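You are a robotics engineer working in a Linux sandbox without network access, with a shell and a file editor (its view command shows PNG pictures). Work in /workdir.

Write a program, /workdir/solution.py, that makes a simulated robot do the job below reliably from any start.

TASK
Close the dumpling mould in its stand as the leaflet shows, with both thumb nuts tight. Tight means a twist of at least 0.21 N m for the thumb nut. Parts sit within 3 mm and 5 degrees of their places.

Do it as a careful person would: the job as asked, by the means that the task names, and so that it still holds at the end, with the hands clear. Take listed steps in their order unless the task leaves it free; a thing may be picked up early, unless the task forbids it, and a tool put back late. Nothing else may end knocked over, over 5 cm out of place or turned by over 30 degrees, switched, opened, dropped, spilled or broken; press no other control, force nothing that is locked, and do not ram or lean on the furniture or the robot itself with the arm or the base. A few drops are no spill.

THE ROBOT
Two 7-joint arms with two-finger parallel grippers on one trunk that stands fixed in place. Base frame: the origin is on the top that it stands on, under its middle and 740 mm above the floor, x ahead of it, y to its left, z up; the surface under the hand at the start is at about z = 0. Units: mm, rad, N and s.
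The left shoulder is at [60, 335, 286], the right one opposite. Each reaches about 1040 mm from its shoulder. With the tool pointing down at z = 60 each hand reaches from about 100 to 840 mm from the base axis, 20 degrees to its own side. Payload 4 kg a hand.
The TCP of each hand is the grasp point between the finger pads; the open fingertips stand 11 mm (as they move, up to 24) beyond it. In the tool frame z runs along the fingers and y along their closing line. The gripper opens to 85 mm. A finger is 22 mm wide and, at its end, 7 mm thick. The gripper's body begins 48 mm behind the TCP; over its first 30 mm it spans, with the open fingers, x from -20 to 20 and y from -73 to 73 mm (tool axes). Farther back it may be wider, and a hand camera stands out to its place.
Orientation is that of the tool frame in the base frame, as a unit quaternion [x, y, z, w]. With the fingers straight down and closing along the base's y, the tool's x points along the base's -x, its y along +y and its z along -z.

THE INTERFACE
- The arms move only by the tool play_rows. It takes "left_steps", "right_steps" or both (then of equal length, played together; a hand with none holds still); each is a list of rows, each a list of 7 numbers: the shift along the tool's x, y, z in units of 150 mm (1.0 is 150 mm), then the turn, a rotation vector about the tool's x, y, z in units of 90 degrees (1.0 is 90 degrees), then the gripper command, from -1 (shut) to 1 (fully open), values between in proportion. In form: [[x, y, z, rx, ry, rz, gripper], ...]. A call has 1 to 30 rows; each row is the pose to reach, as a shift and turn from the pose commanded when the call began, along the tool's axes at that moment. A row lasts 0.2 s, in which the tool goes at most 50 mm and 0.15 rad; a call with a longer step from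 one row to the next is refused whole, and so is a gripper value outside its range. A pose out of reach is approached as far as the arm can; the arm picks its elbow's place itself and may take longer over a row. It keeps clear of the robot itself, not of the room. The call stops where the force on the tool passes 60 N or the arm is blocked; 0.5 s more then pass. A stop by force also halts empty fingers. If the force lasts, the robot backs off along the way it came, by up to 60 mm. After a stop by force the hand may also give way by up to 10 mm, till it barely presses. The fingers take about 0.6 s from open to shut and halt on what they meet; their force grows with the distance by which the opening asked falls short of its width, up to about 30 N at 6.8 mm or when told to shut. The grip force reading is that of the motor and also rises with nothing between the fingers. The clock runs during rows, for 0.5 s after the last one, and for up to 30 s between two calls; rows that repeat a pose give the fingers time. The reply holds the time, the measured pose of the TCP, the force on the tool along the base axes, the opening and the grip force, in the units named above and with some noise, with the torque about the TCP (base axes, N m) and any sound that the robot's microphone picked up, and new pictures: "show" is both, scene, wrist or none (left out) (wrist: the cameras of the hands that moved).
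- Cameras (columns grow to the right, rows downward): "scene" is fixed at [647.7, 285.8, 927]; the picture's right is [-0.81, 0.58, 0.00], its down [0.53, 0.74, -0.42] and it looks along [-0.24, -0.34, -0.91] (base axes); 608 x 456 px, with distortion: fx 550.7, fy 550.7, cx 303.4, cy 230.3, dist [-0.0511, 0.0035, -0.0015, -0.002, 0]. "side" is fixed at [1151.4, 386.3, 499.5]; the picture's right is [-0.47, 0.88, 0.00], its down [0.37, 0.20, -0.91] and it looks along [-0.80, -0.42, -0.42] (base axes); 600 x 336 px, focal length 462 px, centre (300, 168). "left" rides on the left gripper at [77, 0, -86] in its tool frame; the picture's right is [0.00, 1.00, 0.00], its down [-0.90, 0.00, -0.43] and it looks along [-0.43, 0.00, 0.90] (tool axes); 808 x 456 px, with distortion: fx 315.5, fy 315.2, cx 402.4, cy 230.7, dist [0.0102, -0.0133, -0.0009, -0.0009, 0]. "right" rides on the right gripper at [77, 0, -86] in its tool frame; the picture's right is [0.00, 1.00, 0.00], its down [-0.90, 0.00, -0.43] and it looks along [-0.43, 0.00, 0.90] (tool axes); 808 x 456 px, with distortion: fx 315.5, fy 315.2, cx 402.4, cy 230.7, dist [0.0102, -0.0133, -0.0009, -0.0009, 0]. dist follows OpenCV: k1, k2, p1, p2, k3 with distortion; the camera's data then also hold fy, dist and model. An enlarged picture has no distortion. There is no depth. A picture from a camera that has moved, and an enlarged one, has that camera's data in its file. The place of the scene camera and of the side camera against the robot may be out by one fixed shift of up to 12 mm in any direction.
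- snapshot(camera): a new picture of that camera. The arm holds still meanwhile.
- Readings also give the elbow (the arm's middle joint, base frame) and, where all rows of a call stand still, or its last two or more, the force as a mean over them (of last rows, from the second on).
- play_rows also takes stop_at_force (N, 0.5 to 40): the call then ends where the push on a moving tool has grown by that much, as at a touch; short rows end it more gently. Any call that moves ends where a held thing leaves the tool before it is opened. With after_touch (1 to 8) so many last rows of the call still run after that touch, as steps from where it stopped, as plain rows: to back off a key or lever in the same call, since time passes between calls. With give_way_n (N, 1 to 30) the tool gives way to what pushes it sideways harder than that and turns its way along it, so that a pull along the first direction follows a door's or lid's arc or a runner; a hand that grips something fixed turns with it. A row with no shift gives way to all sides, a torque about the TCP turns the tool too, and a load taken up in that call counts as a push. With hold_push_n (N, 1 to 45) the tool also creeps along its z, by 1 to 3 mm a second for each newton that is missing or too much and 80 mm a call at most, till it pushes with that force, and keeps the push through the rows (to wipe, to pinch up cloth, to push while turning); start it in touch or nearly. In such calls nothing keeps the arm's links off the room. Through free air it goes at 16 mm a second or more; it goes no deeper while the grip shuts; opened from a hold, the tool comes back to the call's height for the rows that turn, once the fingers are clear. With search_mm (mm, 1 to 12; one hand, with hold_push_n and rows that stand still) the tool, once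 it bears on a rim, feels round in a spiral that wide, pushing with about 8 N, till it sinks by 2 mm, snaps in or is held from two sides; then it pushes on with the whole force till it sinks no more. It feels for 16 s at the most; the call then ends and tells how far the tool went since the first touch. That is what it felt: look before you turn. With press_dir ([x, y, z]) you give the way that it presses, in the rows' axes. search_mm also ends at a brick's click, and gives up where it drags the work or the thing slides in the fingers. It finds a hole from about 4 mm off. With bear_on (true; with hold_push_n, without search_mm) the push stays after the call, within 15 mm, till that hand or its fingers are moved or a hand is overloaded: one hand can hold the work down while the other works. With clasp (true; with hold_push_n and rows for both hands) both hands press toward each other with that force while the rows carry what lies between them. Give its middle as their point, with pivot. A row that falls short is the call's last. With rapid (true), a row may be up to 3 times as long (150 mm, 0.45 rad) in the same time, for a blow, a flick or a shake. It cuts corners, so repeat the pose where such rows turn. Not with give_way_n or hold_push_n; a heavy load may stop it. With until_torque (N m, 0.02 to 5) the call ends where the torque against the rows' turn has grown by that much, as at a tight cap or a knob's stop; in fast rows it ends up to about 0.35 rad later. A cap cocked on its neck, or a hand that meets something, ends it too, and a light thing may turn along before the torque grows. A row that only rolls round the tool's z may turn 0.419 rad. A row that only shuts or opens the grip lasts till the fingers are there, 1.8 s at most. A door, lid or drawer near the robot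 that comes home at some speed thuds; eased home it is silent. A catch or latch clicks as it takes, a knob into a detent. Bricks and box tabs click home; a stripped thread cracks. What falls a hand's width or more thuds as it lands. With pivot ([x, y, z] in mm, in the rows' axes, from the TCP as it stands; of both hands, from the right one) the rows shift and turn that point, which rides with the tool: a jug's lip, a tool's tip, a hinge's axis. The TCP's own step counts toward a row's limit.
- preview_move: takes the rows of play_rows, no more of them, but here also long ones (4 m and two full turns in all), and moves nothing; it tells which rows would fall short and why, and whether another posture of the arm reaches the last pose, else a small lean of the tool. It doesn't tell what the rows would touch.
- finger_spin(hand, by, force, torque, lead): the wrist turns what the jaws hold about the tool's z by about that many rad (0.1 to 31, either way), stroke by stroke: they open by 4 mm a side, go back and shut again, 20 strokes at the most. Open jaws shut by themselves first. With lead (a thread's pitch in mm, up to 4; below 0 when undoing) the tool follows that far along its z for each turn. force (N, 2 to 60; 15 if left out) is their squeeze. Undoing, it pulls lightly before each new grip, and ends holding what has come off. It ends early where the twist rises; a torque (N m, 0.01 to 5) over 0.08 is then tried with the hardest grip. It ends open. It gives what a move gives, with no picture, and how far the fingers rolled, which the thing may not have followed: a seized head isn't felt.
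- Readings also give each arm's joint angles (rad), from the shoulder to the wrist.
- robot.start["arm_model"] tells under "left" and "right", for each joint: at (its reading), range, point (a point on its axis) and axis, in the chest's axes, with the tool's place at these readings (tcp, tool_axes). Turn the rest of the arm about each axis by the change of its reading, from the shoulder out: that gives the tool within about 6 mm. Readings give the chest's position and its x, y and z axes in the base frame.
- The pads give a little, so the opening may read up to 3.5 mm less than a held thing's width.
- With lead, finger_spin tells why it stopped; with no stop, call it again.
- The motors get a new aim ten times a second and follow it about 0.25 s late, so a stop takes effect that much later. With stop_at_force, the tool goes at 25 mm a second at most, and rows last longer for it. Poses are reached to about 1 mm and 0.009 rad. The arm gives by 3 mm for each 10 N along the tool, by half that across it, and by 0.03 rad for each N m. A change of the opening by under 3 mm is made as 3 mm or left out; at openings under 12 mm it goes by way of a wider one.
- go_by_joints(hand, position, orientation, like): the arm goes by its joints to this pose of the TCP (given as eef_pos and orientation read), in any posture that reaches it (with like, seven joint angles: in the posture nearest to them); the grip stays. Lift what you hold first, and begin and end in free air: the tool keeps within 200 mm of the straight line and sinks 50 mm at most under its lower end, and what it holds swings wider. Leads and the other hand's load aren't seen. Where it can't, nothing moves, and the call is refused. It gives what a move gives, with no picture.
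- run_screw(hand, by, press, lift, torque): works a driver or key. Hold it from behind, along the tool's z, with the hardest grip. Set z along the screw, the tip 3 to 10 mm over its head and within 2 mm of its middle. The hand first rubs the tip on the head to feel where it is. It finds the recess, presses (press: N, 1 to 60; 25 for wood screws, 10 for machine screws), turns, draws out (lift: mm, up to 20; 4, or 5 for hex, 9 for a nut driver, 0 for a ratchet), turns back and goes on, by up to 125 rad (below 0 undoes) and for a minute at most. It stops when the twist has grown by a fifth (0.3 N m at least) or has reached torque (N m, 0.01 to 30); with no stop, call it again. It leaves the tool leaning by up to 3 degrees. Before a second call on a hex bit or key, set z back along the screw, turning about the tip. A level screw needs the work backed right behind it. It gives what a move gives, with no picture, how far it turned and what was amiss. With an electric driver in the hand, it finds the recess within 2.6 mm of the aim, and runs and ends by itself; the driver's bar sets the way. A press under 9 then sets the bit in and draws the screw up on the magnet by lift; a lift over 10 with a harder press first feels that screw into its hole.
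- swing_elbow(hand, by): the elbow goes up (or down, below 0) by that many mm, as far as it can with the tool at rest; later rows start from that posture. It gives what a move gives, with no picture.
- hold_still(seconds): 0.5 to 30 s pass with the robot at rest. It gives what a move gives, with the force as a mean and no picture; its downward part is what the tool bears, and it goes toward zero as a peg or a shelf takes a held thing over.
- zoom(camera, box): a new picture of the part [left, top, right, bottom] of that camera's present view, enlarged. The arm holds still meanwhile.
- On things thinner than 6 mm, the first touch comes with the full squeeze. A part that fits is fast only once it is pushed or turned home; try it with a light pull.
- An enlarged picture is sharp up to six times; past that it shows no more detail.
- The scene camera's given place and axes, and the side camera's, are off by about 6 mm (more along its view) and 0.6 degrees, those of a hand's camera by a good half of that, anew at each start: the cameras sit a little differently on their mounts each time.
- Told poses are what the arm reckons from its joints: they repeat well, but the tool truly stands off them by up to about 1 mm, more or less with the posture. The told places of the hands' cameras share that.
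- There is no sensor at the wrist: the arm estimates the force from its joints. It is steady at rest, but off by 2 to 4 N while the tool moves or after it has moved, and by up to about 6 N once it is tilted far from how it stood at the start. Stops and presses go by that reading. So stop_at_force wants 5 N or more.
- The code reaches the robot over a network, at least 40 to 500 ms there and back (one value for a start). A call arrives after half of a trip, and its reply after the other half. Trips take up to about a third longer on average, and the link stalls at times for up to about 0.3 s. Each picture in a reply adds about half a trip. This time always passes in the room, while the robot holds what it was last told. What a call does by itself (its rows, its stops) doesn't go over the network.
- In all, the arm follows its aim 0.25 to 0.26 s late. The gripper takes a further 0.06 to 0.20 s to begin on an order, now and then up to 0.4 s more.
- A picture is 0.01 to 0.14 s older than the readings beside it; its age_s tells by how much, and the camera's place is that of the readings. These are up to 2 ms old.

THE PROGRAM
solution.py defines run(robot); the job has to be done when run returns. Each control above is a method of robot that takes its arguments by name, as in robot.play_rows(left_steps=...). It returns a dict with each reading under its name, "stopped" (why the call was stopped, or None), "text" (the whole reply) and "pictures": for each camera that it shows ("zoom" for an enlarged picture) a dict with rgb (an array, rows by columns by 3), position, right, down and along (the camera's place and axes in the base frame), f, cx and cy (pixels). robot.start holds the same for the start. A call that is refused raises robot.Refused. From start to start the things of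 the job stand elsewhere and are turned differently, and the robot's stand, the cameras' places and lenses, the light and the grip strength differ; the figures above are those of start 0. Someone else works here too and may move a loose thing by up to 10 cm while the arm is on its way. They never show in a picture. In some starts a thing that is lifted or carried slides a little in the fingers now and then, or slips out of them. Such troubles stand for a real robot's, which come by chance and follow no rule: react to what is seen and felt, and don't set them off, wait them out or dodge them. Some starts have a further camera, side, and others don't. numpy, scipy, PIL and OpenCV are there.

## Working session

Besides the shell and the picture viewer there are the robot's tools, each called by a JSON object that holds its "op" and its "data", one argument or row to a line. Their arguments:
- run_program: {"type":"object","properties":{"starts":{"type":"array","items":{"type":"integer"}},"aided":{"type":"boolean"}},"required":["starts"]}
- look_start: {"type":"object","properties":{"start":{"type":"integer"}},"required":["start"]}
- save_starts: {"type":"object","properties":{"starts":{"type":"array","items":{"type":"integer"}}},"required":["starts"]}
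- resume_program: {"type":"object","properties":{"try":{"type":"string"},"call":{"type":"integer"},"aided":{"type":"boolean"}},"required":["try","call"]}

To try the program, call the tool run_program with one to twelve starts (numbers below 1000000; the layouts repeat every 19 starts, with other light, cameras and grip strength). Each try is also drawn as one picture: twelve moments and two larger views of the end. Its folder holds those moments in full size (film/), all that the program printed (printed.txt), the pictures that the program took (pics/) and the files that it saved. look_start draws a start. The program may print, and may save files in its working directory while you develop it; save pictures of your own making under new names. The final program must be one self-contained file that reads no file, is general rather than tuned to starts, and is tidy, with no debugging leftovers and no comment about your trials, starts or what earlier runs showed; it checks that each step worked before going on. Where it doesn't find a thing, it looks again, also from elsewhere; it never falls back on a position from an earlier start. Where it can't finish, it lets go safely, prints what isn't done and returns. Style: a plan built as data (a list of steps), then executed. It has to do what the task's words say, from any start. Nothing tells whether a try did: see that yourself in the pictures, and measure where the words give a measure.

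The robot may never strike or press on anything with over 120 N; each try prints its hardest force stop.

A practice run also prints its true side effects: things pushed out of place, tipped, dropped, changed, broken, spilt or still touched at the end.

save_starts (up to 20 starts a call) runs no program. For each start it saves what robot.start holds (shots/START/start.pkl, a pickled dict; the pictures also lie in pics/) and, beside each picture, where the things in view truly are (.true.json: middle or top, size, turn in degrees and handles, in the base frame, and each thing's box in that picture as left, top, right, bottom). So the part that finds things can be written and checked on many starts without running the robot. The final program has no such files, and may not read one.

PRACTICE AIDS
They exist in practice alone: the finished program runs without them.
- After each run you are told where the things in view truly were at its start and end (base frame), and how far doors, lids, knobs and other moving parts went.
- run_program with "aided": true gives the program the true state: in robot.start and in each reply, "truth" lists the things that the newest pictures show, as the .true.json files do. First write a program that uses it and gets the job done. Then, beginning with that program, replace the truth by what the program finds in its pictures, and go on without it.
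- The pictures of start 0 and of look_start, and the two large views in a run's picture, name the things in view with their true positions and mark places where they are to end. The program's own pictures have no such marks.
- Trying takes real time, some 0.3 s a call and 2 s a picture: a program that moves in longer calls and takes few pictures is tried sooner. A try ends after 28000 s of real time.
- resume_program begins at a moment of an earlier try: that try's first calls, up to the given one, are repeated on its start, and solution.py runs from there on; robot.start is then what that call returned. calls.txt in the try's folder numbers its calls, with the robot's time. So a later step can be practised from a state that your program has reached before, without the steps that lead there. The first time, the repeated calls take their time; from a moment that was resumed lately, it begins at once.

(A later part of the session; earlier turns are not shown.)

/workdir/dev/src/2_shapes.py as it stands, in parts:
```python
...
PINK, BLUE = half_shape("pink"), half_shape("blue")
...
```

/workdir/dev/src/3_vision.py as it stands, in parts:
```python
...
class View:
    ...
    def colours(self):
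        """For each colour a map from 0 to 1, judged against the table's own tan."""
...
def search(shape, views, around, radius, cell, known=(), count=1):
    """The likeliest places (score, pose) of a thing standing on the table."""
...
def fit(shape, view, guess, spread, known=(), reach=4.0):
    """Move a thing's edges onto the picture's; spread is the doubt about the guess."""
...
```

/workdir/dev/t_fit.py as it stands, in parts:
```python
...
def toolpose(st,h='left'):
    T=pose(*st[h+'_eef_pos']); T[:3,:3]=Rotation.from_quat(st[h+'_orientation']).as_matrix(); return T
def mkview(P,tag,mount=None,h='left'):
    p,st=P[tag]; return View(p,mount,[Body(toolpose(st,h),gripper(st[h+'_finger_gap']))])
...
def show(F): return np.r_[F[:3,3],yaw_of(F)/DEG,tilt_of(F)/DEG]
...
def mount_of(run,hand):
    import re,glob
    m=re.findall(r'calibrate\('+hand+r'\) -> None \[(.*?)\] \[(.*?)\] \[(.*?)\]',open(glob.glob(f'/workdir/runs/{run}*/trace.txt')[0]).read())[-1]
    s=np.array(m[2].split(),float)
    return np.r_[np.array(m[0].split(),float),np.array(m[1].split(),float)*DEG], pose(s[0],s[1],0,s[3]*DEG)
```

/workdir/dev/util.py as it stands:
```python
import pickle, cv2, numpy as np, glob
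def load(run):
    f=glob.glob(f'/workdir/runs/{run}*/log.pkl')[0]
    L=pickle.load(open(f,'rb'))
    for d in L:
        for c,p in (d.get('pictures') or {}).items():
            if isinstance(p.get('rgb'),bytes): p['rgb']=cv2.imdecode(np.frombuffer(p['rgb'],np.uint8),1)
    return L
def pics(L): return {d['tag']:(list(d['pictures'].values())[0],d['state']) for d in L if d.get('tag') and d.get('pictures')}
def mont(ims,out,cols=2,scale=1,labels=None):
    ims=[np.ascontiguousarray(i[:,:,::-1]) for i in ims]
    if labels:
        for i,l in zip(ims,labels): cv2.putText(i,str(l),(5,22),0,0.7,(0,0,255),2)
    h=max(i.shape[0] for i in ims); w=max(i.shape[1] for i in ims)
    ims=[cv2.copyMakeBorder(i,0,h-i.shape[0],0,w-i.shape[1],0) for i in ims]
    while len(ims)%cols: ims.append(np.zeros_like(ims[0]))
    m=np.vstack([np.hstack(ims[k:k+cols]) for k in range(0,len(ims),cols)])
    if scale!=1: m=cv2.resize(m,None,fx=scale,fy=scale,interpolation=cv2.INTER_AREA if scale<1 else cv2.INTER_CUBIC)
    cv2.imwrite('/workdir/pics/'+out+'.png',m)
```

```bash
cd /workdir/runs; ls; ls 019_start5; for s in 5 14; do echo ==== $s; cut -c1-220 019_start$s/trace.txt | head -90; done
```

```text
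002_start0
003_start0
004_start16
005_start16
006_start16
007_start16
008_start16
009_start16
010_start16
011_start16
012_start16
013_start16
014_start16
015_start0
015_start1
015_start2
015_start3
016_start16
017_start0
017_start1
017_start10
017_start11
017_start2
017_start3
017_start4
017_start5
017_start6
017_start7
017_start8
017_start9
018_start16
019_start10
019_start11
019_start12
019_start13
019_start14
019_start15
019_start4
019_start5
019_start6
019_start7
019_start8
019_start9
calls.txt
film
film.png
log.pkl
pics
printed.txt
solution.py
start.pkl
trace.txt
==== 5
  [0 t0] find_leaflet() -> None [ 428.  -188.     0.   177.8    0. ]
  [2 t4] travel(left) -> None at [300.5  520.4  379.5   49.8    0.32] q7 2.96 gap 85.1
  [3 t7] travel(right) -> None at [ 300.   -519.9   380.1   -56.46    0.26] q7 2.84 gap 85.1
  [4 t7] survey() -> None [515.   90.    0.   28.8   0. ]((pink half, [720.  90.   0.  72.   0.]), (blue half, [310.   50.    0.   50.4   0. ]), (funnel plate, [ 750.   -110.      0.    138.86    0.  ]), (thumb nut, [526
  [5 t11] travel(left) -> None at [515.3   89.2  144.9   49.8    0.26] q7 1.38 gap 85.1
  [6 t11] sight_stand(_) -> Fit([517.32 104.37   4.96  27.35   0.23] q0.88 n288) 
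  [7 t15] travel(left) -> None at [517.2  103.9  145.2  130.1    0.26] q7 0.22 gap 85.1
  [8 t15] sight_stand(_) -> Fit([518.52 102.76   4.32  27.24   0.15] q0.84 n279) 
  [9 t18] travel(left) -> None at [ 518.9   103.    145.3  -150.09    0.23] q7 -0.95 gap 85.1
  [10 t18] sight_stand(_) -> Fit([520.53 103.39   4.76  27.34   0.34] q0.86 n284) 
  [10 t18] calibrate(left) -> None [-0.48 -0.94  4.56] [ 0.06 -0.21 -0.08] [518.98 104.15   0.04  27.31   0.  ]
  [11 t20] travel(left) -> None at [ 719.4    90.    145.4  -108.23    0.16] q7 -1.55 gap 85.1
  [12 t20] refresh(_, [720.  90.]) -> ((pink half, [722.64 102.34   0.07  73.3    0.02])) 
  [12 t20] inspect(pink half, [720.  90.   0.  72.   0.]) -> [722.64 102.34   0.07  73.3    0.02] 
  [12 t20] choose_grasp(pink half, [722.64 102.34   0.07  73.3    0.02]) -> (left, Grasp([  0.   0.  40. 180.   0.] w52 m18 c0.0), True) 
  [13 t22] travel(left) -> None at [ 722.4   102.3    77.5  -106.83    0.16] q7 -1.54 gap 70.3
  [16 t26] feel([ 722.48  102.24   40.   -107.01    0.03]) -> True err [0.02 0.16 0.2 ] F [0.9, -1.6, 0.1]
  [19 t29] pick(left, pink half, [722.64 102.34   0.07  73.3    0.02], Grasp([  0.   0.  40. 180.   0.] w52 m18 c0.0)) -> None at [ 722.7   102.3    65.8  -106.83    0.  ] q7 -1.54 gap 52.2
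  [20 t32] travel(left) -> None at [ 509.1    99.2   144.3  -152.59    0.23] q7 -0.93 gap 52.2
  [21 t32] sight_load(left, _) -> Body([510.03  99.12 103.97  27.59   1.08]) hold [ 0.75  0.65 40.33] [  -1.59    0.14 -179.81]
  [21 t32] sight_stand(_, (Body([510.03  99.12 103.97  27.59   1.08]))) -> Fit([518.89 103.94   0.21  27.42   0.02] q0.86 n241) 
  [23 t34] sight_load(left, _) -> Body([508.96  98.73  30.7   26.56   0.29]) hold [ 0.51  0.63 40.9 ] [  1.24  -0.19 179.59]
  [23 t34] sight_stand(_, (Body([508.96  98.73  30.7   26.56   0.29]))) -> Fit([518.93 103.92   0.21  27.31   0.07] q0.87 n211) 
  [25 t37] feel([ 508.95   99.38   61.1  -152.28    0.8 ]) -> True err [ 0.25 -0.48  0.1 ] F [1.8, -0.1, -1.5]
  [26 t39] feel([ 508.95   99.38   56.9  -152.28    0.8 ]) -> True err [ 0.45  0.42 -0.5 ] F [1.5, -0.6, -1.5]
  [27 t40] feel([ 506.55   98.14   56.9  -152.28    0.8 ]) -> True err [ 0.15 -0.14  0.2 ] F [1.9, 0.1, -1.3]
  [28 t41] feel([ 506.55   98.14   53.9  -152.28    0.8 ]) -> True err [ 0.15 -0.24  0.8 ] F [1.3, 0.6, 0.9]
  [29 t41] sight_load(left, _) -> Body([507.37  97.5   13.63  27.35   0.47]) hold [ 0.73  0.75 41.06] [  1.41   0.   179.47]
  [29 t41] insert(left, pink half, [0. 0. 0. 0. 0.]) -> None 
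  [33 t45] sight_stand(_) -> Fit([519.11 104.19   0.08  27.31   0.05] q0.92 n272) 
  [33 t45] is_seated(_, pink half) -> True 
  [34 t47] travel(left) -> None at [ 309.6    50.4   144.4  -129.69    0.26] q7 -1.66 gap 62.2
  [35 t47] refresh(_, [310.  50.]) -> ((thumb nut, [528.61 -51.51  -0.01   0.     0.  ]), (thumb nut, [256.68 -29.48  -0.     0.     0.  ])) 
  [35 t47] inspect(blue half, [310.   50.    0.   50.4   0. ]) -> None 
  [37 t53] travel(left) -> None at [300.1  520.2  379.7  -43.94   0.26] q7 -1.75 gap 62.2
  [38 t53] survey() -> None [519.11 104.19   0.    27.31   0.  ]((blue half, [310.   50.    0.   50.4   0. ]), (funnel plate, [ 750.   -110.      0.    138.86    0.  ]), (thumb nut, [526. -59.   0.   0.   0.]), (thumb nu
  [40 t58] travel(left) -> None at [ 310.4    50.2   144.8  -129.43    0.34] q7 -1.68 gap 62.2
  [41 t58] refresh(_, [310.  50.]) -> ((thumb nut, [528.6  -51.55  -0.01   0.     0.  ]), (thumb nut, [256.68 -29.46  -0.     0.     0.  ])) 
  [41 t58] inspect(blue half, [310.   50.    0.   50.4   0. ]) -> None 
Could not slide the blue half down beside it: the blue half can't be found.
  [41 t58] recover() -> None 
  [44 t64] travel(left) -> None at [300.3  519.4  380.1  -43.58   0.26] q7 -1.76 gap 62.2
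  [45 t64] survey() -> None [519.11 104.19   0.    27.31   0.  ]((blue half, [310.   50.    0.   50.4   0. ]), (funnel plate, [ 750.   -110.      0.    138.86    0.  ]), (thumb nut, [526. -59.   0.   0.   0.]), (thumb nu
  [47 t69] travel(left) -> None at [ 310.1    50.2   145.1  -129.69    0.  ] q7 -1.67 gap 62.2
  [48 t69] refresh(_, [310.  50.]) -> ((thumb nut, [256.88 -29.43   0.    -0.     0.  ]), (thumb nut, [528.75 -51.36  -0.01   0.     0.  ])) 
  [48 t69] inspect(blue half, [310.   50.    0.   50.4   0. ]) -> None 
Could not slide the blue half down beside it: the blue half can't be found.
  [48 t69] recover() -> None 
  [50 t74] travel(left) -> None at [299.8  519.4  380.3  -43.9    0.34] q7 -1.75 gap 62.2
  [51 t74] survey() -> None [519.11 104.19   0.    27.31   0.  ]((blue half, [310.   50.    0.   50.4   0. ]), (funnel plate, [ 750.   -110.      0.    138.86    0.  ]), (thumb nut, [526. -59.   0.   0.   0.]), (thumb nu
  [54 t80] travel(left) -> None at [ 309.3    50.2   144.6  -129.59    0.26] q7 -1.67 gap 62.2
  [55 t80] refresh(_, [310.  50.]) -> ((blue half, [315.8   61.64  -0.06  21.02   0.01]), (thumb nut, [256.8  -29.89   0.    -0.     0.  ]), (thumb nut, [528.86 -51.91  -0.01   0.     0.  ])) 
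  [55 t80] inspect(blue half, [310.   50.    0.   50.4   0. ]) -> [ 315.8    61.64   -0.06 -158.98    0.01] 
  [55 t80] choose_grasp(blue half, [ 315.8    61.64   -0.06 -158.98    0.01]) -> (left, Grasp([ 0.  0. 40.  0.  0.] w52 m18 c0.0), True) 
  [56 t83] travel(left) -> None at [ 315.3    61.1    77.9  -159.27    0.11] q7 -1.19 gap 69.9
  [59 t87] feel([ 315.21   61.93   39.86 -157.1     0.01]) -> True err [0.19 0.37 0.04] F [1.6, -1.9, 1.6]
  [62 t90] pick(left, blue half, [ 315.8    61.64   -0.06 -158.98    0.01], Grasp([ 0.  0. 40.  0.  0.] w52 m18 c0.0)) -> None at [ 315.1    62.5    64.6  -157.16    0.11] q7 -1.21 gap 52.2
  [64 t94] travel(left) -> None at [ 531.9   110.7   145.1  -152.46    0.11] q7 -0.88 gap 52.2
  [65 t94] sight_load(left, _) -> Body([ 531.96  110.04  104.66 -153.35    0.38]) hold [-0.27  0.69 40.44] [-0.27 -0.05 -0.9 ]
  [65 t94] sight_stand(_, (Body([ 531.96  110.04  104.66 -153.35    0.38]))) -> Fit([519.17 103.95   0.15  27.33   0.03] q0.90 n201) 
  [67 t95] sight_load(left, _) -> Body([ 531.42  111.33   71.91 -152.76    0.32]) hold [ 0.01  0.58 40.39] [-0.39  0.33 -0.77]
  [67 t95] sight_stand(_, (Body([ 531.42  111.33   71.91 -152.76    0.32]))) -> Fit([519.2  103.9    0.1   27.32   0.03] q0.90 n171) 
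  [69 t99] feel([ 531.7   111.32   99.38 -151.91    0.51]) -> True err [0.1  0.08 0.22] F [0.7, 0.2, -0.7]
  [70 t102] feel([ 531.7   111.32   71.58 -151.91    0.51]) -> True err [-0.4   0.18 -0.18] F [0.4, -0.3, -0.8]
  [71 t104] feel([ 530.55  110.72   68.58 -151.91    0.51]) -> True err [ 0.55 -0.32  0.32] F [0.5, -0.5, -1.7]
  [72 t105] feel([ 530.55  110.72   60.58 -151.91    0.51]) -> True err [0.15 0.28 0.52] F [0.0, -0.2, -1.4]
  [73 t107] feel([ 530.55  110.72   53.38 -151.91    0.51]) -> True err [ 0.15 -0.02  0.72] F [-0.7, -0.2, 1.3]
  [74 t107] sight_load(left, _) -> Body([ 530.68  109.84   13.89 -152.74    0.15]) hold [-0.13  0.57 40.21] [-0.39  0.34 -0.76]
  [74 t107] insert(left, blue half, [0. 0. 0. 0. 0.]) -> None 
  [78 t110] sight_stand(_) -> Fit([519.26 103.99   0.05  27.32   0.04] q0.90 n254) 
  [78 t110] is_seated(_, blue half) -> True 
  [82 t117] travel(left) -> None at [299.9  520.   379.8  -89.19   0.16] q7 -0.93 gap 62.5
  [83 t122] travel(right) -> None at [519.   104.6  145.6  -56.46   0.16] q7 1.12 gap 85.1
  [84 t122] sight_stand(_) -> Fit([518.33 102.88  -3.93  27.47   0.12] q0.73 n154) 
  [85 t125] travel(right) -> None at [ 517.8   103.1   145.6  -136.31    0.26] q7 -0.15 gap 85.1
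  [86 t125] sight_stand(_) -> Fit([517.4  104.48  -3.61  27.37   0.22] q0.92 n246) 
  [88 t129] travel(right) -> None at [517.1  104.6  144.5  143.78   0.16] q7 -1.41 gap 85.1
  [89 t129] sight_stand(_) -> Fit([518.84 106.51  -4.42  27.37   0.38] q0.88 n255) 
  [89 t129] calibrate(right) -> None [ 0.33  0.19 -4.08] [-0.12  0.21  0.1 ] [518.93 104.51  -0.04  27.38   0.  ]
  [93 t136] travel(right) -> None at [ 721.   -120.    144.9   143.57   11.96] q7 -0.97 gap 85.1
  [94 t136] refresh(_, [ 750. -110.]) -> ((funnel plate, [758.91 -99.93  -0.02 139.72   0.01])) 
  [94 t136] inspect(funnel plate, [ 750.   -110.      0.    138.86    0.  ]) -> [758.91 -99.93  -0.02 139.72   0.01] 
  [94 t136] choose_grasp(funnel plate, [758.91 -99.93  -0.02 139.72   0.01]) -> (right, Grasp([ 0.  0. 33. 90. 12.] w42 m18 c0.6), False) 
  [95 t149] travel(right) -> None at [ 753.3  -105.8    69.6  -130.06   11.76] q7 0.48 gap 59.9
  [98 t153] feel([ 758.58 -100.34   32.94 -130.2    12.01]) -> True err [-0.18  0.24  0.26] F [2.1, -0.8, -0.7]
  [101 t156] pick(right, funnel plate, [758.91 -99.93  -0.02 139.72   0.01], Grasp([ 0.  0. 33. 90. 12.] w42 m18 c0.6)) -> None at [ 759.   -100.4    58.6  -130.17   11.82] q7 0.48 gap 42.2
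  [103 t161] travel(right) -> None at [ 390.1   -59.7    63.3  -130.32   11.6 ] q7 -0.12 gap 42.2
  [104 t161] sight_load(right, _) -> Body([390.58 -60.32  30.04 139.83   0.41]) hold [-6.85  0.88 32.55] [  9.16  -9.41 -89.54]
  [106 t164] feel([ 389.33  -59.33   31.76 -130.27   11.83]) -> True err [ 0.27 -0.07  1.54] F [-0.2, -2.1, 4.2]
  [108 t167] put_down(right) -> None 
==== 14
  [0 t0] find_leaflet() -> None [532.     4.     0.   -94.04   0.  ]
  [2 t4] travel(left) -> None at [299.6  519.4  380.3   58.51   0.23] q7 2.79 gap 85.2
  [3 t7] travel(right) -> None at [ 299.9  -520.3   380.1   -63.6     0.16] q7 2.71 gap 85.2
  [4 t7] survey() -> None [205.   30.    0.  115.2   0. ]((pink half, [160.  205.    0.    7.2   0. ]), (blue half, [ 400.  -145.     0.   129.6    0. ]), (funnel plate, [430. 225.   0. 108.   0.]), (thumb nut, [337. 139
  [5 t12] travel(right) -> None at [204.9   30.3  144.4  -63.5    0.11] q7 1.54 gap 85.2
  [6 t12] sight_stand(_) -> Fit([209.33  37.91   3.68 -66.66   0.32] q0.85 n281) 
  [7 t16] travel(right) -> None at [ 209.1    37.6   144.6  -143.53    0.11] q7 0.29 gap 85.2
  [8 t16] sight_stand(_) -> Fit([212.01  36.43   2.71 -66.69   0.24] q0.90 n299) 
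  [9 t19] travel(right) -> None at [211.7   36.7  145.1  136.42   0.23] q7 -1.10 gap 85.2
  [10 t19] sight_stand(_) -> Fit([211.02  33.     3.16 -66.54   0.21] q0.89 n294) 
  [10 t19] calibrate(right) -> None [-0.09  1.13  3.91] [ 0.06 -0.13 -0.1 ] [209.77  35.33   0.03 -66.56   0.  ]
  [11 t22] travel(right) -> None at [ 160.5   205.    144.7  -172.78    0.11] q7 -0.76 gap 85.2
  [12 t22] refresh(_, [160. 205.]) -> ((pink half, [164.07 202.21   0.03  12.64   0.02])) 
  [12 t22] inspect(pink half, [160.  205.    0.    7.2   0. ]) -> [ 164.07  202.21    0.03 -167.36    0.02] 
  [12 t22] choose_grasp(pink half, [ 164.07  202.21    0.03 -167.36    0.02]) -> (right, Grasp([ 0.  0. 40.  0.  0.] w52 m18 c0.0), True) 
  [13 t25] travel(right) -> None at [ 164.2   202.3    78.   -167.37    0.11] q7 -0.62 gap 70.0
  [16 t29] feel([ 163.85  202.31   40.04 -167.18    0.02]) -> True err [-0.65 -0.21 -0.54] F [-3.1, -0.5, -0.4]
  [19 t32] pick(right, pink half, [ 164.07  202.21    0.03 -167.36    0.02], Grasp([ 0.  0. 40.  0.  0.] w52 m18 c0.0)) -> None at [ 163.6   202.     65.   -166.9     0.16] q7 -0.61 gap 52.0
  [20 t36] travel(right) -> None at [205.3   44.8  145.   -66.59   0.23] q7 1.12 gap 52.0
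  [21 t36] sight_load(right, _) -> Body([203.77  46.16 104.96 -66.74   0.68]) hold [ 1.73 -0.78 40.05] [-0.21  0.4  -0.15]
  [21 t36] sight_stand(_, (Body([203.77  46.16 104.96 -66.74   0.68]))) -> Fit([209.77  35.47   0.1  -66.76   0.02] q0.90 n200) 
  [23 t39] sight_load(right, _) -> Body([205.21  45.47  30.74 -66.6    0.05]) hold [ 1.4  -1.15 39.85] [-0.29  0.11 -0.11]
  [23 t39] sight_stand(_, (Body([205.21  45.47  30.74 -66.6    0.05]))) -> Fit([209.93  35.25   0.23 -66.58   0.03] q0.87 n143) 
  [25 t42] feel([206.95  44.51  60.06 -66.47   0.31]) -> True err [-0.05 -0.11 -0.36] F [1.4, 0.5, -1.0]
  [26 t44] feel([206.95  44.51  55.86 -66.47   0.31]) -> True err [-0.25  0.29 -0.26] F [-1.0, -0.5, -1.6]
  [27 t45] feel([205.88  46.99  55.86 -66.47   0.31]) -> True err [-0.48 -0.09 -0.16] F [-0.4, -1.6, -1.1]
  [28 t46] feel([205.88  46.99  52.86 -66.47   0.31]) -> True err [-0.18  0.01  0.94] F [0.5, -0.4, 1.3]
  [29 t46] sight_load(right, _) -> Body([204.42  48.25  13.7  -66.59   0.33]) hold [ 1.72 -0.71 40.1 ] [-0.3   0.33 -0.26]
  [29 t46] insert(right, pink half, [0. 0. 0. 0. 0.]) -> None 
  [33 t50] sight_stand(_) -> Fit([209.6   35.65   0.03 -66.65   0.03] q0.88 n280) 
  [33 t50] is_seated(_, pink half) -> True 
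  [34 t54] travel(right) -> None at [ 400.3  -145.7   145.    -50.16    0.16] q7 2.15 gap 62.1
  [35 t54] refresh(_, [ 400. -145.]) -> ((thumb nut, [462.1  -13.56  -0.01   0.     0.  ])) 
  [35 t54] inspect(blue half, [ 400.  -145.     0.   129.6    0. ]) -> None 
  [37 t58] travel(right) -> None at [ 300.2  -519.8   379.9  -116.82    0.26] q7 1.86 gap 62.1
  [38 t58] survey() -> None [209.6   35.65   0.   -66.65   0.  ]((blue half, [ 395.  -145.     0.   129.6    0. ]), (funnel plate, [430.   225.     0.   113.14   0.  ]), (thumb nut, [460. -17.   0.   0.   0.]), (thumb nu
  [40 t63] travel(right) -> None at [ 395.4  -145.4   145.    -50.57    0.23] q7 2.15 gap 62.1
  [41 t63] refresh(_, [ 395. -145.]) -> ((thumb nut, [461.89 -13.65  -0.02   0.     0.  ])) 
  [41 t63] inspect(blue half, [ 395.  -145.     0.   129.6    0. ]) -> None 
Could not slide the blue half down beside it: the blue half can't be found.
  [41 t63] recover() -> None 
  [42 t68] travel(right) -> None at [ 299.4  -520.2   380.4  -117.33    0.16] q7 1.84 gap 62.1
  [43 t68] survey() -> None [209.6   35.65   0.   -66.65   0.  ]((blue half, [ 395.  -145.     0.   129.6    0. ]), (funnel plate, [430. 225.   0. 108.   0.]), (thumb nut, [460. -17.   0.   0.   0.]), (thumb nut, [337. 1
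  [44 t71] travel(right) -> None at [ 395.9  -144.8   144.7   -50.57    0.11] q7 2.17 gap 62.1
  [45 t71] refresh(_, [ 395. -145.]) -> ((funnel plate, [ 569.17 -203.39   -0.    156.02    0.  ]), (thumb nut, [462.22 -13.84  -0.     0.     0.  ])) 
  [45 t71] inspect(blue half, [ 395.  -145.     0.   129.6    0. ]) -> None 
Could not slide the blue half down beside it: the blue half can't be found.
  [45 t71] recover() -> None 
  [46 t76] travel(right) -> None at [ 300.   -519.7   380.6  -117.23    0.36] q7 1.83 gap 62.1
  [47 t76] survey() -> None [209.6   35.65   0.   -66.65   0.  ]((blue half, [ 395.  -145.     0.   129.6    0. ]), (funnel plate, [430. 225.   0. 108.   0.]), (thumb nut, [460. -17.   0.   0.   0.]), (thumb nut, [337. 1
  [48 t80] travel(right) -> None at [ 395.5  -144.6   145.2   -50.57    0.11] q7 2.17 gap 62.1
  [49 t80] refresh(_, [ 395. -145.]) -> ((thumb nut, [462.11 -14.07  -0.01   0.     0.  ])) 
  [49 t80] inspect(blue half, [ 395.  -145.     0.   129.6    0. ]) -> None 
Could not slide the blue half down beside it: the blue half can't be found.
  [49 t80] recover() -> None 
  [51 t84] travel(right) -> None at [ 300.8  -520.5   380.2  -117.74    0.23] q7 1.85 gap 62.1
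Not done: slide the blue half down beside it.
Not done: lay the funnel plate on.
Not done: start the first thumb nut.
Not done: start the second thumb nut.
```

```bash
cd /workdir/dev; cat > t_a.py <<'EOF'
from t_fit import *
ims=[]
for run,tag,h in (('019_start5',35,'left'),('019_start14',35,'right')):
    L=load(run); P=pics(L); m,F=mount_of(run,h)
    v=mkview(P,tag,m,h)
    tr=[d for d in L if d['n']==tag][0]['truth']
    print([ (t.get('name'),t.get('middle'),t.get('turn')) for t in tr] if isinstance(tr,list) else tr)
    ims+= [v.rgb.astype('u1'), np.dstack([v.colours['blue']*255]*3).astype('u1')]
    for sc,g in search(BLUE,[v],toolpose(P[tag][1],h)[:2,3],220,2.5,[],2):
        f=fit(BLUE,v,g,(6,6,.3,.002,.002,.2),[],reach=5); print(sc,show(g),show(f.frame),f.quality,f.count)
mont(ims,'a',2)
EOF
python3 t_a.py
```

```text
[('mould stand', None, None), ('pink mould half', None, None), ('blue mould half', None, None), ('funnel plate', None, None), ('thumb nut', None, None), ('thumb nut', None, None), ('leaflet', None, None)]
0.641173779964447 [314.6  60.4   0.   21.6   0. ] [313.24  59.92  -0.    28.89   0.01] 0.4868421052631579 74
0.15502089262008667 [167.1  25.4   0.  111.6   0. ] [167.1  25.4   0.  111.6   0. ] 0.0 0
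[('mould stand', None, None), ('pink mould half', None, None), ('blue mould half', None, None), ('funnel plate', None, None), ('thumb nut', None, None), ('thumb nut', None, None), ('leaflet', None, None)]
0.6049851775169373 [ 397.8 -143.2    0.   158.4    0. ] [ 399.24 -143.38   -0.03  151.73    0.01] 0.4868421052631579 74
0.1700739860534668 [ 545.3 -160.7    0.   118.8    0. ] [ 544.66 -160.64   -0.    119.38    0.  ] 0.29411764705882354 10
```

View /workdir/pics/a.png

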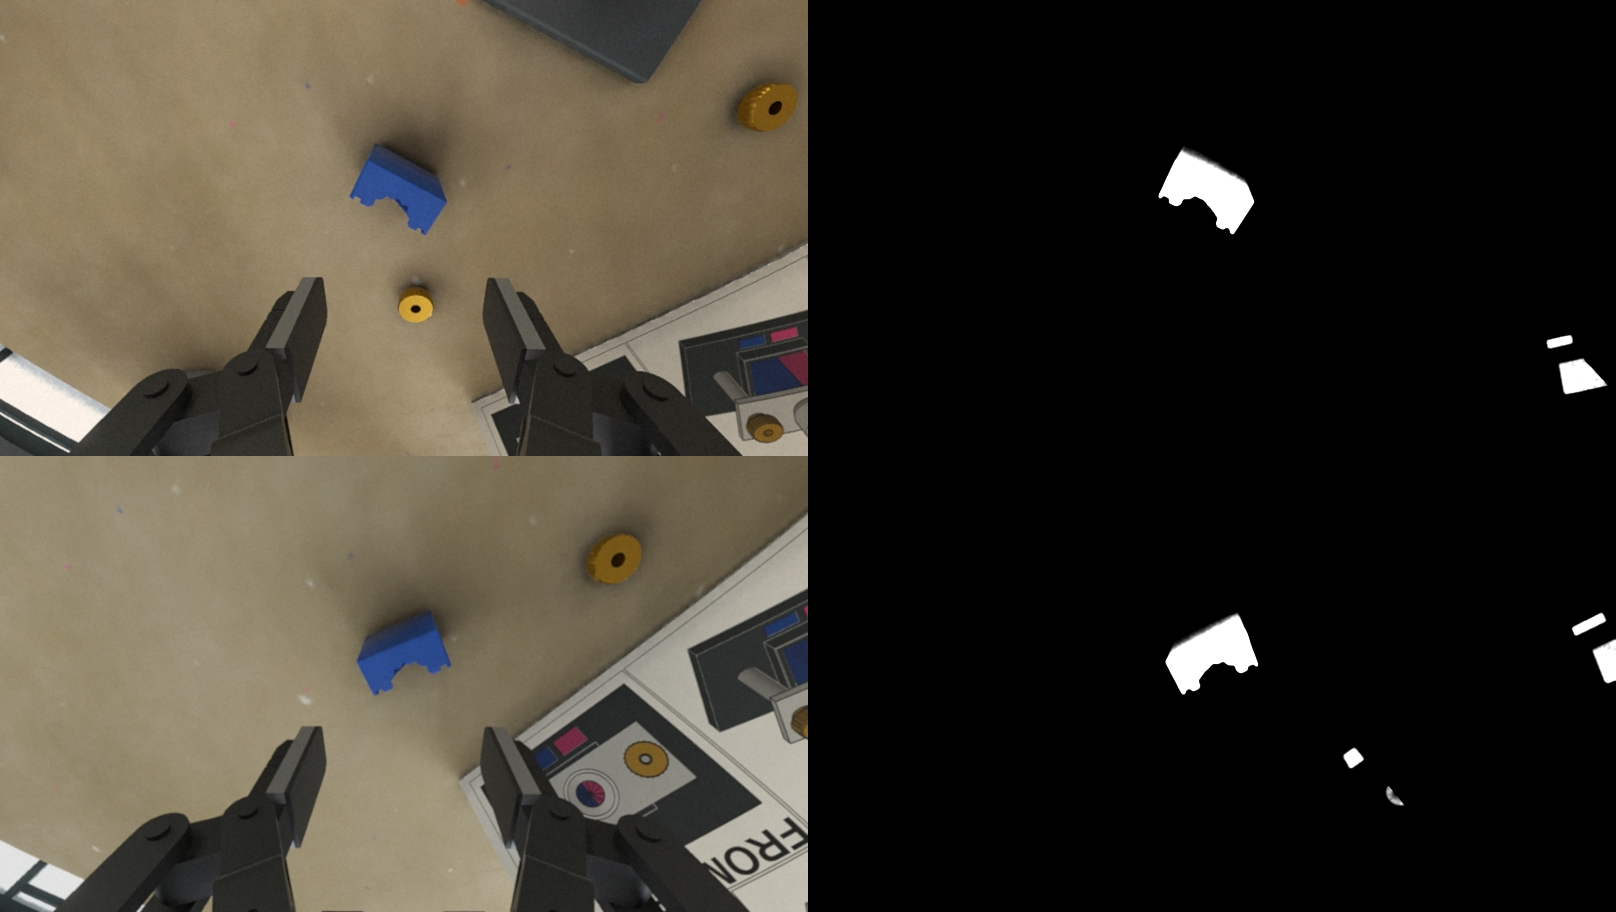

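```bash
cd /workdir/runs; for s in 015_start3 019_start7 019_start13 019_start15 019_start8; do echo ==== $s; grep -n -B3 -A2 -E "slipped|STOPPED" $s/trace.txt | cut -c1-260 | head -50; done
```

```text
==== 015_start3
16-  [16 t34] travel(left) -> None at [630.3  106.4   78.4  120.25   0.23] q7 0.54 gap 70.4
17-  [19 t38] feel([630.36 105.63  39.99 119.63   0.02]) -> True err [ 0.24 -0.03 -0.59] F [1.4, 0.4, 0.9]
18-  [22 t42] pick(left, pink half, [630.18 105.67   0.06 119.86   0.02], Grasp([ 0.  0. 40.  0.  0.] w52 m18 c0.0)) -> None at [630.6  105.3   64.8  119.74   0.26] q7 0.55 gap 52.0
19:      [23] STOPPED stopped in row 13 (left hand): the held thing left the tool; the commanded pose is now the measured one
20:  [23 t45] travel(left) !! the pink half slipped out of the fingers
21:Could not put the pink half in the stand: the pink half slipped out of the fingers.
22-  [23 t45] recover() -> None 
23-  [24 t48] travel(left) -> None at [299.3  520.6  379.7  -99.82   0.11] q7 -0.75 gap 0.0
==== 019_start7
101-  [118 t191] travel(left) -> None at [ 515.4  -137.2    67.7     0.11    0.11] q7 1.89 gap 48.1
102-  [121 t195] feel([ 515.97 -137.47   30.01   -0.      0.  ]) -> True err [ 0.33  0.07 -0.61] F [0.5, 1.4, -0.5]
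103-  [124 t198] pick(left, thumb nut, [ 515.74 -137.61   -0.      0.      0.  ], Grasp([ 0.  0. 30.  0.  0.] w30 m18 c0.0)) -> None at [ 516.7  -137.5    54.5     0.11    0.11] q7 1.88 gap 29.5
104:      [125] STOPPED stopped in row 4 (left hand): the held thing left the tool; the commanded pose is now the measured one
105:  [125 t200] travel(left) !! the thumb nut slipped out of the fingers
106:Could not start the second thumb nut: the thumb nut slipped out of the fingers.
107-  [125 t200] recover() -> None 
108-  [127 t206] travel(left) -> None at [300.4  520.1  380.9   88.54   0.26] q7 1.47 gap 0.0
--
114-  [133 t220] travel(right) -> None at [ 518.7  -133.8    67.6    90.      0.16] q7 -1.81 gap 48.4
115-  [136 t224] feel([ 518.5  -132.47   29.97   90.01    0.01]) -> True err [ 0.1  -0.23 -0.17] F [0.4, 0.2, -0.2]
116-  [139 t227] pick(right, thumb nut, [ 518.22 -133.68    0.      0.      0.  ], Grasp([ 0.  0. 30. 90.  0.] w30 m18 c0.0)) -> None at [ 518.6  -133.     55.1    90.      0.16] q7 -1.82 gap 29.5
117:      [140] STOPPED stopped in row 16 (right hand): the held thing left the tool; the commanded pose is now the measured one
118-      [140] heard thud
119:  [140 t231] travel(right) !! the thumb nut slipped out of the fingers
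120:Could not start the second thumb nut: the thumb nut slipped out of the fingers.
121-  [140 t231] recover() -> None 
122-  [143 t238] travel(right) -> None at [ 300.3  -519.9   380.    109.28    0.11] q7 -0.58 gap 0.0
==== 019_start13
16-  [14 t25] travel(right) -> None at [271.6  323.    77.5  173.58   0.11] q7 -1.41 gap 69.9
17-  [17 t29] feel([271.73 323.79  39.99 173.93   0.01]) -> True err [0.07 0.01 0.21] F [-1.0, -0.6, 0.8]
18-  [20 t32] pick(right, pink half, [271.54 323.67  -0.01 173.74   0.01], Grasp([ 0.  0. 40.  0.  0.] w52 m18 c0.0)) -> None at [271.6  323.6   65.5  174.16   0.11] q7 -1.41 gap 52.1
19:      [21] STOPPED stopped in row 20 (right hand): the held thing left the tool; the commanded pose is now the measured one
20-      [21] heard thud
21:  [21 t37] travel(right) !! the pink half slipped out of the fingers
22:Could not put the pink half in the stand: the pink half slipped out of the fingers.
23-  [21 t37] recover() -> None 
24-  [22 t42] travel(right) -> None at [ 300.6 -520.   380.5 -161.     0. ] q7 1.00 gap 0.0
==== 019_start15
16-  [12 t26] travel(right) -> None at [570.4   37.1   78.1  102.5    0.16] q7 -1.82 gap 70.0
17-  [15 t31] feel([570.77  37.2   39.94 102.49   0.01]) -> True err [-0.97 -0.2  -0.14] F [-0.5, -0.5, 3.0]
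18-  [18 t35] pick(right, pink half, [570.79  36.98   0.   102.48   0.01], Grasp([ 0.  0. 40.  0.  0.] w52 m18 c0.0)) -> None at [570.3   37.2   64.6  102.34   0.16] q7 -1.82 gap 52.0
19:      [19] STOPPED stopped in row 5 (right hand): the held thing left the tool; the commanded pose is now the measured one
20:  [19 t37] travel(right) !! the pink half slipped out of the fingers
21:Could not put the pink half in the stand: the pink half slipped out of the fingers.
22-  [19 t37] recover() -> None 
23-  [20 t42] travel(right) -> None at [ 300.1  -519.9   380.     37.92    0.16] q7 -1.86 gap 0.0
==== 019_start8
36-  [34 t62] travel(right) -> None at [ 299.9  -519.4   380.3  -171.86    0.  ] q7 0.81 gap 52.1
37-  [35 t62] survey() -> None [490.02  95.85   0.   -88.46   0.  ]((blue half, [220. -50.   0. 108.   0.]), (funnel plate, [ 510.   -130.      0.    164.57    0.  ]), (thumb nut, [175.  22.   0.   0.   0.]), (thumb nut, [ 217. -164.    0.    0.    0.]))
38-Could not put the pink half in the stand: the pink half can't be found.
39:      [37] STOPPED stopped in row 5 (right hand): the held thing left the tool; the commanded pose is now the measured one
40-      [37] heard thud
41:  [37 t64] travel(right) !! the pink half slipped out of the fingers
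42:  [37 t64] put_down(right) !! the pink half slipped out of the fingers
43:  [37 t64] recover() !! the pink half slipped out of the fingers
44:Could not recover: the pink half slipped out of the fingers.
45-  [38 t66] travel(right) -> None at [ 299.8  -520.1   379.7   156.93    0.26] q7 0.27 gap 0.0
46-Not done: put the pink half in the stand.
```

```bash
cd /workdir/runs; for s in 019_start11 019_start12 019_start5; do echo ==== $s; grep -n -B12 -A2 -E "Could not start" $s/trace.txt | cut -c1-230 | head -22; done
```

```text
==== 019_start11
105-  [125 t197] pick(right, thumb nut, [ 373.25 -115.4    -0.      0.      0.  ], Grasp([ 0.  0. 30. 60.  0.] w30 m18 c0.0)) -> None at [ 372.5  -116.     55.4    59.84    0.11] q7 -1.54 gap 29.7
106-  [128 t205] travel(right) -> None at [ 340.5   152.3   145.   -139.04    0.32] q7 0.14 gap 29.7
107-  [129 t205] sight_load(right, _) -> Body([341.18 152.34 115.04 161.12   0.37]) hold [ 0.69  0.35 29.96] [ -0.67   0.19 -59.84]
108-  [129 t205] sight_stand(_, (Body([341.18 152.34 115.04 161.12   0.37]))) -> Fit([391.   139.23   0.04 165.52   0.01] q0.90 n132) 
109-  [131 t206] sight_load(right, _) -> Body([340.43 151.86  87.27 160.66   0.27]) hold [ 0.71  0.28 30.13] [ -1.01   0.21 -59.84]
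110-  [131 t206] sight_stand(_, (Body([340.43 151.86  87.27 160.66   0.27]))) -> Fit([391.06 139.07   0.05 165.57   0.  ] q0.95 n130) 
111-  [133 t210] feel([ 339.99  152.3   107.93 -139.43    0.99]) -> True err [-0.19  0.1   1.57] F [-0.4, 0.5, 4.0]
112-  [134 t210] sight_load(right, _) -> Body([340.95 151.95  79.22 160.66   0.47]) hold [ 0.82  0.79 30.29] [ -1.19   0.32 -59.84]
113-  [134 t210] insert(right, thumb nut by the blue half, [ 0.    0.    0.   -4.84  0.  ]) -> None 
114-    roll 110 z 109.1 T 0.06 0.03 F [0.4, -1.0, 2.8] q7 -1.56
115-  [139 t217] sight_stand(_) -> Fit([391.9  140.19   0.01 164.45   0.  ] q0.79 n71) 
116-  [139 t217] nut_height(right, thumb nut by the blue half) !! the thumb nut by the blue half is not on its stud
117:Could not start the second thumb nut: the thumb nut by the blue half is not on its stud.
118-  [139 t217] recover() -> None 
119-  [144 t229] travel(right) -> None at [ 300.   -519.3   379.5    12.86    0.36] q7 2.83 gap 39.9
120-  [145 t229] survey() -> None [  0.  -35.    0.   57.6   0. ]()
121:Could not start the second thumb nut: the thumb nut can't be found.
122-  [145 t229] recover() -> None 
123-  [146 t229] survey() -> None [  0.  -35.    0.   57.6   0. ]()
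124:Could not start the second thumb nut: the thumb nut can't be found.
125-  [146 t229] recover() -> None 
126-Not done: start the second thumb nut.
==== 019_start12
113-  [137 t189] pick(right, thumb nut, [ 432.92 -235.33    0.01   -0.      0.  ], Grasp([  0.   0.  30. 120.   0.] w30 m18 c0.0)) -> None at [ 432.   -235.5    55.1   119.9     0.16] q7 -0.06 gap 29.5
114-  [138 t193] travel(right) -> None at [306.   105.7  145.   165.41   0.16] q7 -0.37 gap 29.5
115-  [139 t193] sight_load(right, _) -> Body([304.38 105.56 114.23  45.56   1.84]) hold [-1.46  0.59 30.77] [  -2.28   -0.04 -119.83]
116-  [139 t193] sight_stand(_, (Body([304.38 105.56 114.23  45.56   1.84]))) -> Fit([324.59  58.14   0.01 110.2    0.01] q0.88 n128) 
117-  [141 t194] sight_load(right, _) -> Body([306.55 106.26  87.34  45.45   0.06]) hold [-1.37  0.75 30.74] [  -2.45   -0.23 -119.83]
118-  [141 t194] sight_stand(_, (Body([306.55 106.26  87.34  45.45   0.06]))) -> Fit([324.19  57.98  -0.01 110.23   0.01] q0.82 n112) 
119-  [143 t197] feel([308.75 107.53 108.46 165.23   2.04]) -> True err [0.15 0.27 1.14] F [0.2, -0.2, 2.7]
120-  [144 t197] sight_load(right, _) -> Body([306.01 106.88  78.18  45.45   0.7 ]) hold [-1.62  0.99 31.51] [  -3.2     0.26 -119.82]
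121-  [144 t197] insert(right, thumb nut by the blue half, [  0.     0.     0.   -64.84   0.  ]) -> None 
122-    roll 110 z 109.4 T -0.01 0.15 F [-3.9, -3.1, 3.9] q7 -2.26
123-  [149 t203] sight_stand(_) -> Fit([323.86  57.57   0.02 108.99   0.  ] q0.57 n65) 
124-  [149 t203] nut_height(right, thumb nut by the blue half) !! the thumb nut by the blue half is not on its stud
125:Could not start the second thumb nut: the thumb nut by the blue half is not on its stud.
126-  [149 t203] recover() -> None 
127-  [151 t215] travel(right) -> None at [ 300.2  -520.7   379.8   -42.45    0.32] q7 2.40 gap 40.1
128-  [152 t215] survey() -> None [323.86  57.57   0.   108.99   0.  ]()
129:Could not start the second thumb nut: the thumb nut can't be found.
130-  [152 t215] recover() -> None 
131-  [153 t215] survey() -> None [323.86  57.57   0.   108.99   0.  ]()
132:Could not start the second thumb nut: the thumb nut can't be found.
133-  [153 t215] recover() -> None 
134-Not done: start the second thumb nut.
==== 019_start5
142-  [169 t255] travel(right) -> None at [ 257.3   -29.5    67.6  -150.09    0.26] q7 0.24 gap 48.5
143-  [172 t258] feel([ 257.02  -30.11   29.98 -150.      0.  ]) -> True err [-0.12  0.11 -0.28] F [2.5, -1.7, 0.2]
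144-  [175 t262] pick(right, thumb nut, [257.05 -30.25  -0.     0.     0.  ], Grasp([   0.    0.   30. -150.    0.] w30 m18 c0.0)) -> None at [ 257.1   -30.5    55.4  -150.09    0.32] q7 0.28 gap 30.0
145-  [176 t266] travel(right) -> None at [564.8  127.9  145.2   83.51   0.58] q7 -2.09 gap 30.0
146-  [177 t266] sight_load(right, _) -> Body([ 564.78  127.78  114.35 -126.39    1.02]) hold [ 0.4   0.17 30.85] [  2.02  -0.79 150.09]
147-  [177 t266] sight_stand(_, (Body([ 564.78  127.78  114.35 -126.39    1.02]))) -> Fit([518.98 102.96  -0.01  28.14   0.01] q0.82 n123) 
148-  [180 t269] sight_load(right, _) -> Body([ 564.61  128.03   87.51 -126.8     0.21]) hold [ 0.09  0.08 30.91] [  2.22  -0.69 150.09]
149-  [180 t269] sight_stand(_, (Body([ 564.61  128.03   87.51 -126.8     0.21]))) -> Fit([519.17 103.26  -0.03  28.09   0.01] q0.76 n107) 
150-  [182 t272] feel([564.55 127.11 108.7   83.09   1.72]) -> True err [-0.15  0.19  0.3 ] F [-1.0, -0.8, 2.1]
151-  [183 t272] sight_load(right, _) -> Body([ 564.6   127.67   78.36 -126.8     1.08]) hold [ 0.38  0.45 30.63] [  3.74  -0.77 150.07]
152-  [183 t272] insert(right, thumb nut by the blue half, [   0.     0.     0.  -154.9    0. ]) -> None 
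153-    roll 62 z 108.8 T 0.06 -0.06 F [0.5, -0.3, 1.7] q7 -3.06
154:Could not start the second thumb nut: the right arm was stopped: it fell short of its goal.
155-  [190 t280] recover() -> None 
156-  [192 t286] travel(right) -> None at [ 300.2  -519.6   380.5   -57.23    0.11] q7 -2.66 gap 49.6
157-  [193 t286] survey() -> None [519.17 103.26   0.    28.09   0.  ]((thumb nut, [448.  43.   0.   0.   0.]))
158-  [194 t290] travel(left) -> None at [447.9   42.4  144.6  -89.19   0.11] q7 -2.21 gap 62.5
159-  [195 t290] refresh(_, [448.  43.]) -> () 
160-  [195 t290] inspect(thumb nut, [448.  43.   0.   0.   0.]) -> None 
161:Could not start the second thumb nut: the thumb nut can't be found.
162-  [195 t290] recover() -> None 
163-  [197 t295] travel(left) -> None at [300.5  519.7  379.8  -14.82   0.16] q7 -2.24 gap 62.5
```

```bash
cd /workdir; ls shots | tr '\n' ' '; echo; python3 - <<'EOF'
import json,glob,collections
seen=collections.defaultdict(list)
for s in range(19):
    f=glob.glob(f'shots/{s}/pics/*scene*.true.json')
    if not f: continue
    d=json.load(open(f[0]))
    if s==0: print(json.dumps(d)[:2500])
    things=d if isinstance(d,list) else d.get('things')
    print(s,[(t['name'][:7],[round(v) for v in (t.get('centre') or t.get('middle') or t.get('top'))]) for t in things])
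EOF
```

```text
0 1 10 11 12 13 14 15 16 17 18 2 3 4 5 6 7 8 9 
{"time_s": 0.0, "things": [{"name": "mould stand", "centre": [545.0, 20.0, 41.0], "size": [170.0, 120.0, 82.0], "yaw": 73.0, "tilt": 0, "foot_top_z": [0.0, 82.0], "box": [211, 264, 308, 378]}, {"name": "pink mould half", "centre": [711.0, 18.0, 26.0], "size": [28.0, 52.0, 52.0], "yaw": 73.0, "tilt": 0, "foot_top_z": [0.0, 52.0], "box": [148, 356, 190, 388]}, {"name": "blue mould half", "centre": [402.0, 8.0, 26.0], "size": [26.0, 52.0, 52.0], "yaw": -103.0, "tilt": 0, "foot_top_z": [0.0, 52.0], "box": [306, 249, 339, 281]}, {"name": "funnel plate", "centre": [613.0, -150.0, 16.0], "size": [136.0, 56.0, 32.0], "yaw": 179.0, "tilt": 0, "foot_top_z": [0.0, 32.0], "box": [132, 234, 214, 299]}, {"name": "thumb nut", "centre": [355.0, -93.0, 9.0], "size": [30.0, 30.0, 17.0], "yaw": -91.0, "tilt": 0, "foot_top_z": [0.0, 17.0], "box": [302, 204, 318, 220]}, {"name": "thumb nut", "centre": [318.0, -29.0, 9.0], "size": [30.0, 30.0, 17.0], "yaw": 61.0, "tilt": 0, "foot_top_z": [0.0, 17.0], "box": [339, 219, 355, 230]}, {"name": "leaflet", "centre": [444.0, -324.0, 133.0], "size": [420.0, 193.0, 265.0], "yaw": -176.0, "tilt": 0, "foot_top_z": [0.0, 265.0], "box": [40, -5, 318, 249]}]}
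0 [('mould s', [545, 20, 41]), ('pink mo', [711, 18, 26]), ('blue mo', [402, 8, 26]), ('funnel ', [613, -150, 16]), ('thumb n', [355, -93, 9]), ('thumb n', [318, -29, 9]), ('leaflet', [444, -324, 133])]
1 [('mould s', [278, 51, 41]), ('pink mo', [247, 301, 26]), ('blue mo', [384, 194, 26]), ('funnel ', [345, 446, 16]), ('thumb n', [265, -204, 9]), ('thumb n', [456, 65, 9]), ('leaflet', [627, 182, 133])]
2 [('mould s', [272, 78, 41]), ('pink mo', [374, 215, 26]), ('blue mo', [460, -106, 26]), ('funnel ', [444, 397, 16]), ('thumb n', [468, 106, 9]), ('thumb n', [533, 36, 9]), ('leaflet', [678, 132, 133])]
3 [('mould s', [460, 40, 41]), ('pink mo', [630, 107, 26]), ('blue mo', [224, -7, 26]), ('funnel ', [672, -104, 16]), ('thumb n', [279, -67, 9]), ('thumb n', [305, -186, 9]), ('leaflet', [435, -339, 133])]
4 [('mould s', [515, 155, 41]), ('pink mo', [683, 20, 26]), ('blue mo', [444, -143, 26]), ('funnel ', [844, -68, 16]), ('thumb n', [519, -168, 9]), ('thumb n', [522, -120, 9]), ('leaflet', [593, -321, 133])]
5 [('mould s', [519, 105, 41]), ('pink mo', [723, 104, 26]), ('blue mo', [315, 63, 26]), ('funnel ', [758, -100, 16]), ('thumb n', [529, -51, 9]), ('thumb n', [256, -30, 9]), ('leaflet', [421, -280, 133])]
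6 [('mould s', [365, -50, 41]), ('pink mo', [160, -61, 26]), ('blue mo', [560, 38, 26]), ('funnel ', [173, 107, 16]), ('thumb n', [586, -71, 9]), ('thumb n', [681, 36, 9]), ('leaflet', [414, 334, 133])]
7 [('mould s', [357, 66, 41]), ('pink mo', [273, 244, 26]), ('blue mo', [388, -97, 26]), ('funnel ', [501, 304, 16]), ('thumb n', [500, -63, 9]), ('thumb n', [517, -138, 9]), ('leaflet', [673, 112, 133])]
8 [('mould s', [491, 95, 41]), ('pink mo', [646, -63, 26]), ('blue mo', [239, -40, 26]), ('funnel ', [521, -132, 16]), ('thumb n', [180, 22, 9]), ('thumb n', [221, -167, 9]), ('leaflet', [475, -314, 133])]
9 [('mould s', [271, 81, 41]), ('pink mo', [302, 207, 26]), ('blue mo', [489, -151, 26]), ('funnel ', [496, 289, 16]), ('thumb n', [428, 185, 9]), ('thumb n', [443, -38, 9]), ('leaflet', [667, -11, 133])]
10 [('mould s', [428, 92, 41]), ('pink mo', [592, 106, 26]), ('blue mo', [431, -102, 26]), ('funnel ', [787, 100, 16]), ('thumb n', [457, -32, 9]), ('thumb n', [232, 41, 9]), ('leaflet', [511, -261, 133])]
11 [('mould s', [390, 139, 41]), ('pink mo', [575, 70, 26]), ('blue mo', [511, -88, 26]), ('funnel ', [681, -78, 16]), ('thumb n', [282, -94, 9]), ('thumb n', [372, -115, 9]), ('leaflet', [432, -275, 133])]
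12 [('mould s', [325, 59, 41]), ('pink mo', [337, 204, 26]), ('blue mo', [480, -69, 26]), ('funnel ', [348, 405, 16]), ('thumb n', [486, 52, 9]), ('thumb n', [433, -234, 9]), ('leaflet', [680, 150, 133])]
13 [('mould s', [226, 140, 41]), ('pink mo', [270, 324, 26]), ('blue mo', [306, -130, 26]), ('funnel ', [415, 301, 16]), ('thumb n', [295, 2, 9]), ('thumb n', [366, -14, 9]), ('leaflet', [633, 216, 133])]
14 [('mould s', [210, 36, 41]), ('pink mo', [163, 202, 26]), ('blue mo', [397, -141, 26]), ('funnel ', [433, 227, 16]), ('thumb n', [343, 140, 9]), ('thumb n', [463, -13, 9]), ('leaflet', [631, -8, 133])]
15 [('mould s', [658, -89, 41]), ('pink mo', [570, 38, 26]), ('blue mo', [347, 158, 26]), ('funnel ', [446, -80, 16]), ('thumb n', [493, 216, 9]), ('thumb n', [209, 61, 9]), ('leaflet', [458, -274, 133])]
16 [('mould s', [426, 44, 41]), ('pink mo', [406, 225, 26]), ('blue mo', [406, -126, 26]), ('funnel ', [449, 370, 16]), ('thumb n', [227, 68, 9]), ('thumb n', [285, 79, 9]), ('leaflet', [663, 114, 133])]
17 [('mould s', [303, 141, 41]), ('pink mo', [254, 318, 26]), ('blue mo', [430, -96, 26]), ('funnel ', [430, 338, 16]), ('thumb n', [507, -1, 9]), ('thumb n', [298, 22, 9]), ('leaflet', [662, 221, 133])]
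18 [('mould s', [249, -24, 41]), ('pink mo', [392, 194, 26]), ('blue mo', [190, 176, 26]), ('funnel ', [475, 286, 16]), ('thumb n', [422, -138, 9]), ('thumb n', [490, 63, 9]), ('leaflet', [693, 158, 133])]
```

```bash
cd /workdir/dev; python3 - <<'EOF'
from util import *
ims=[cv2.imread(glob.glob(f'/workdir/shots/{s}/pics/*scene.png')[0])[:,:,::-1] for s in range(12)]
mont(ims,'a',4,0.75,list(range(12)))
EOF
```

```text
(no output)
```

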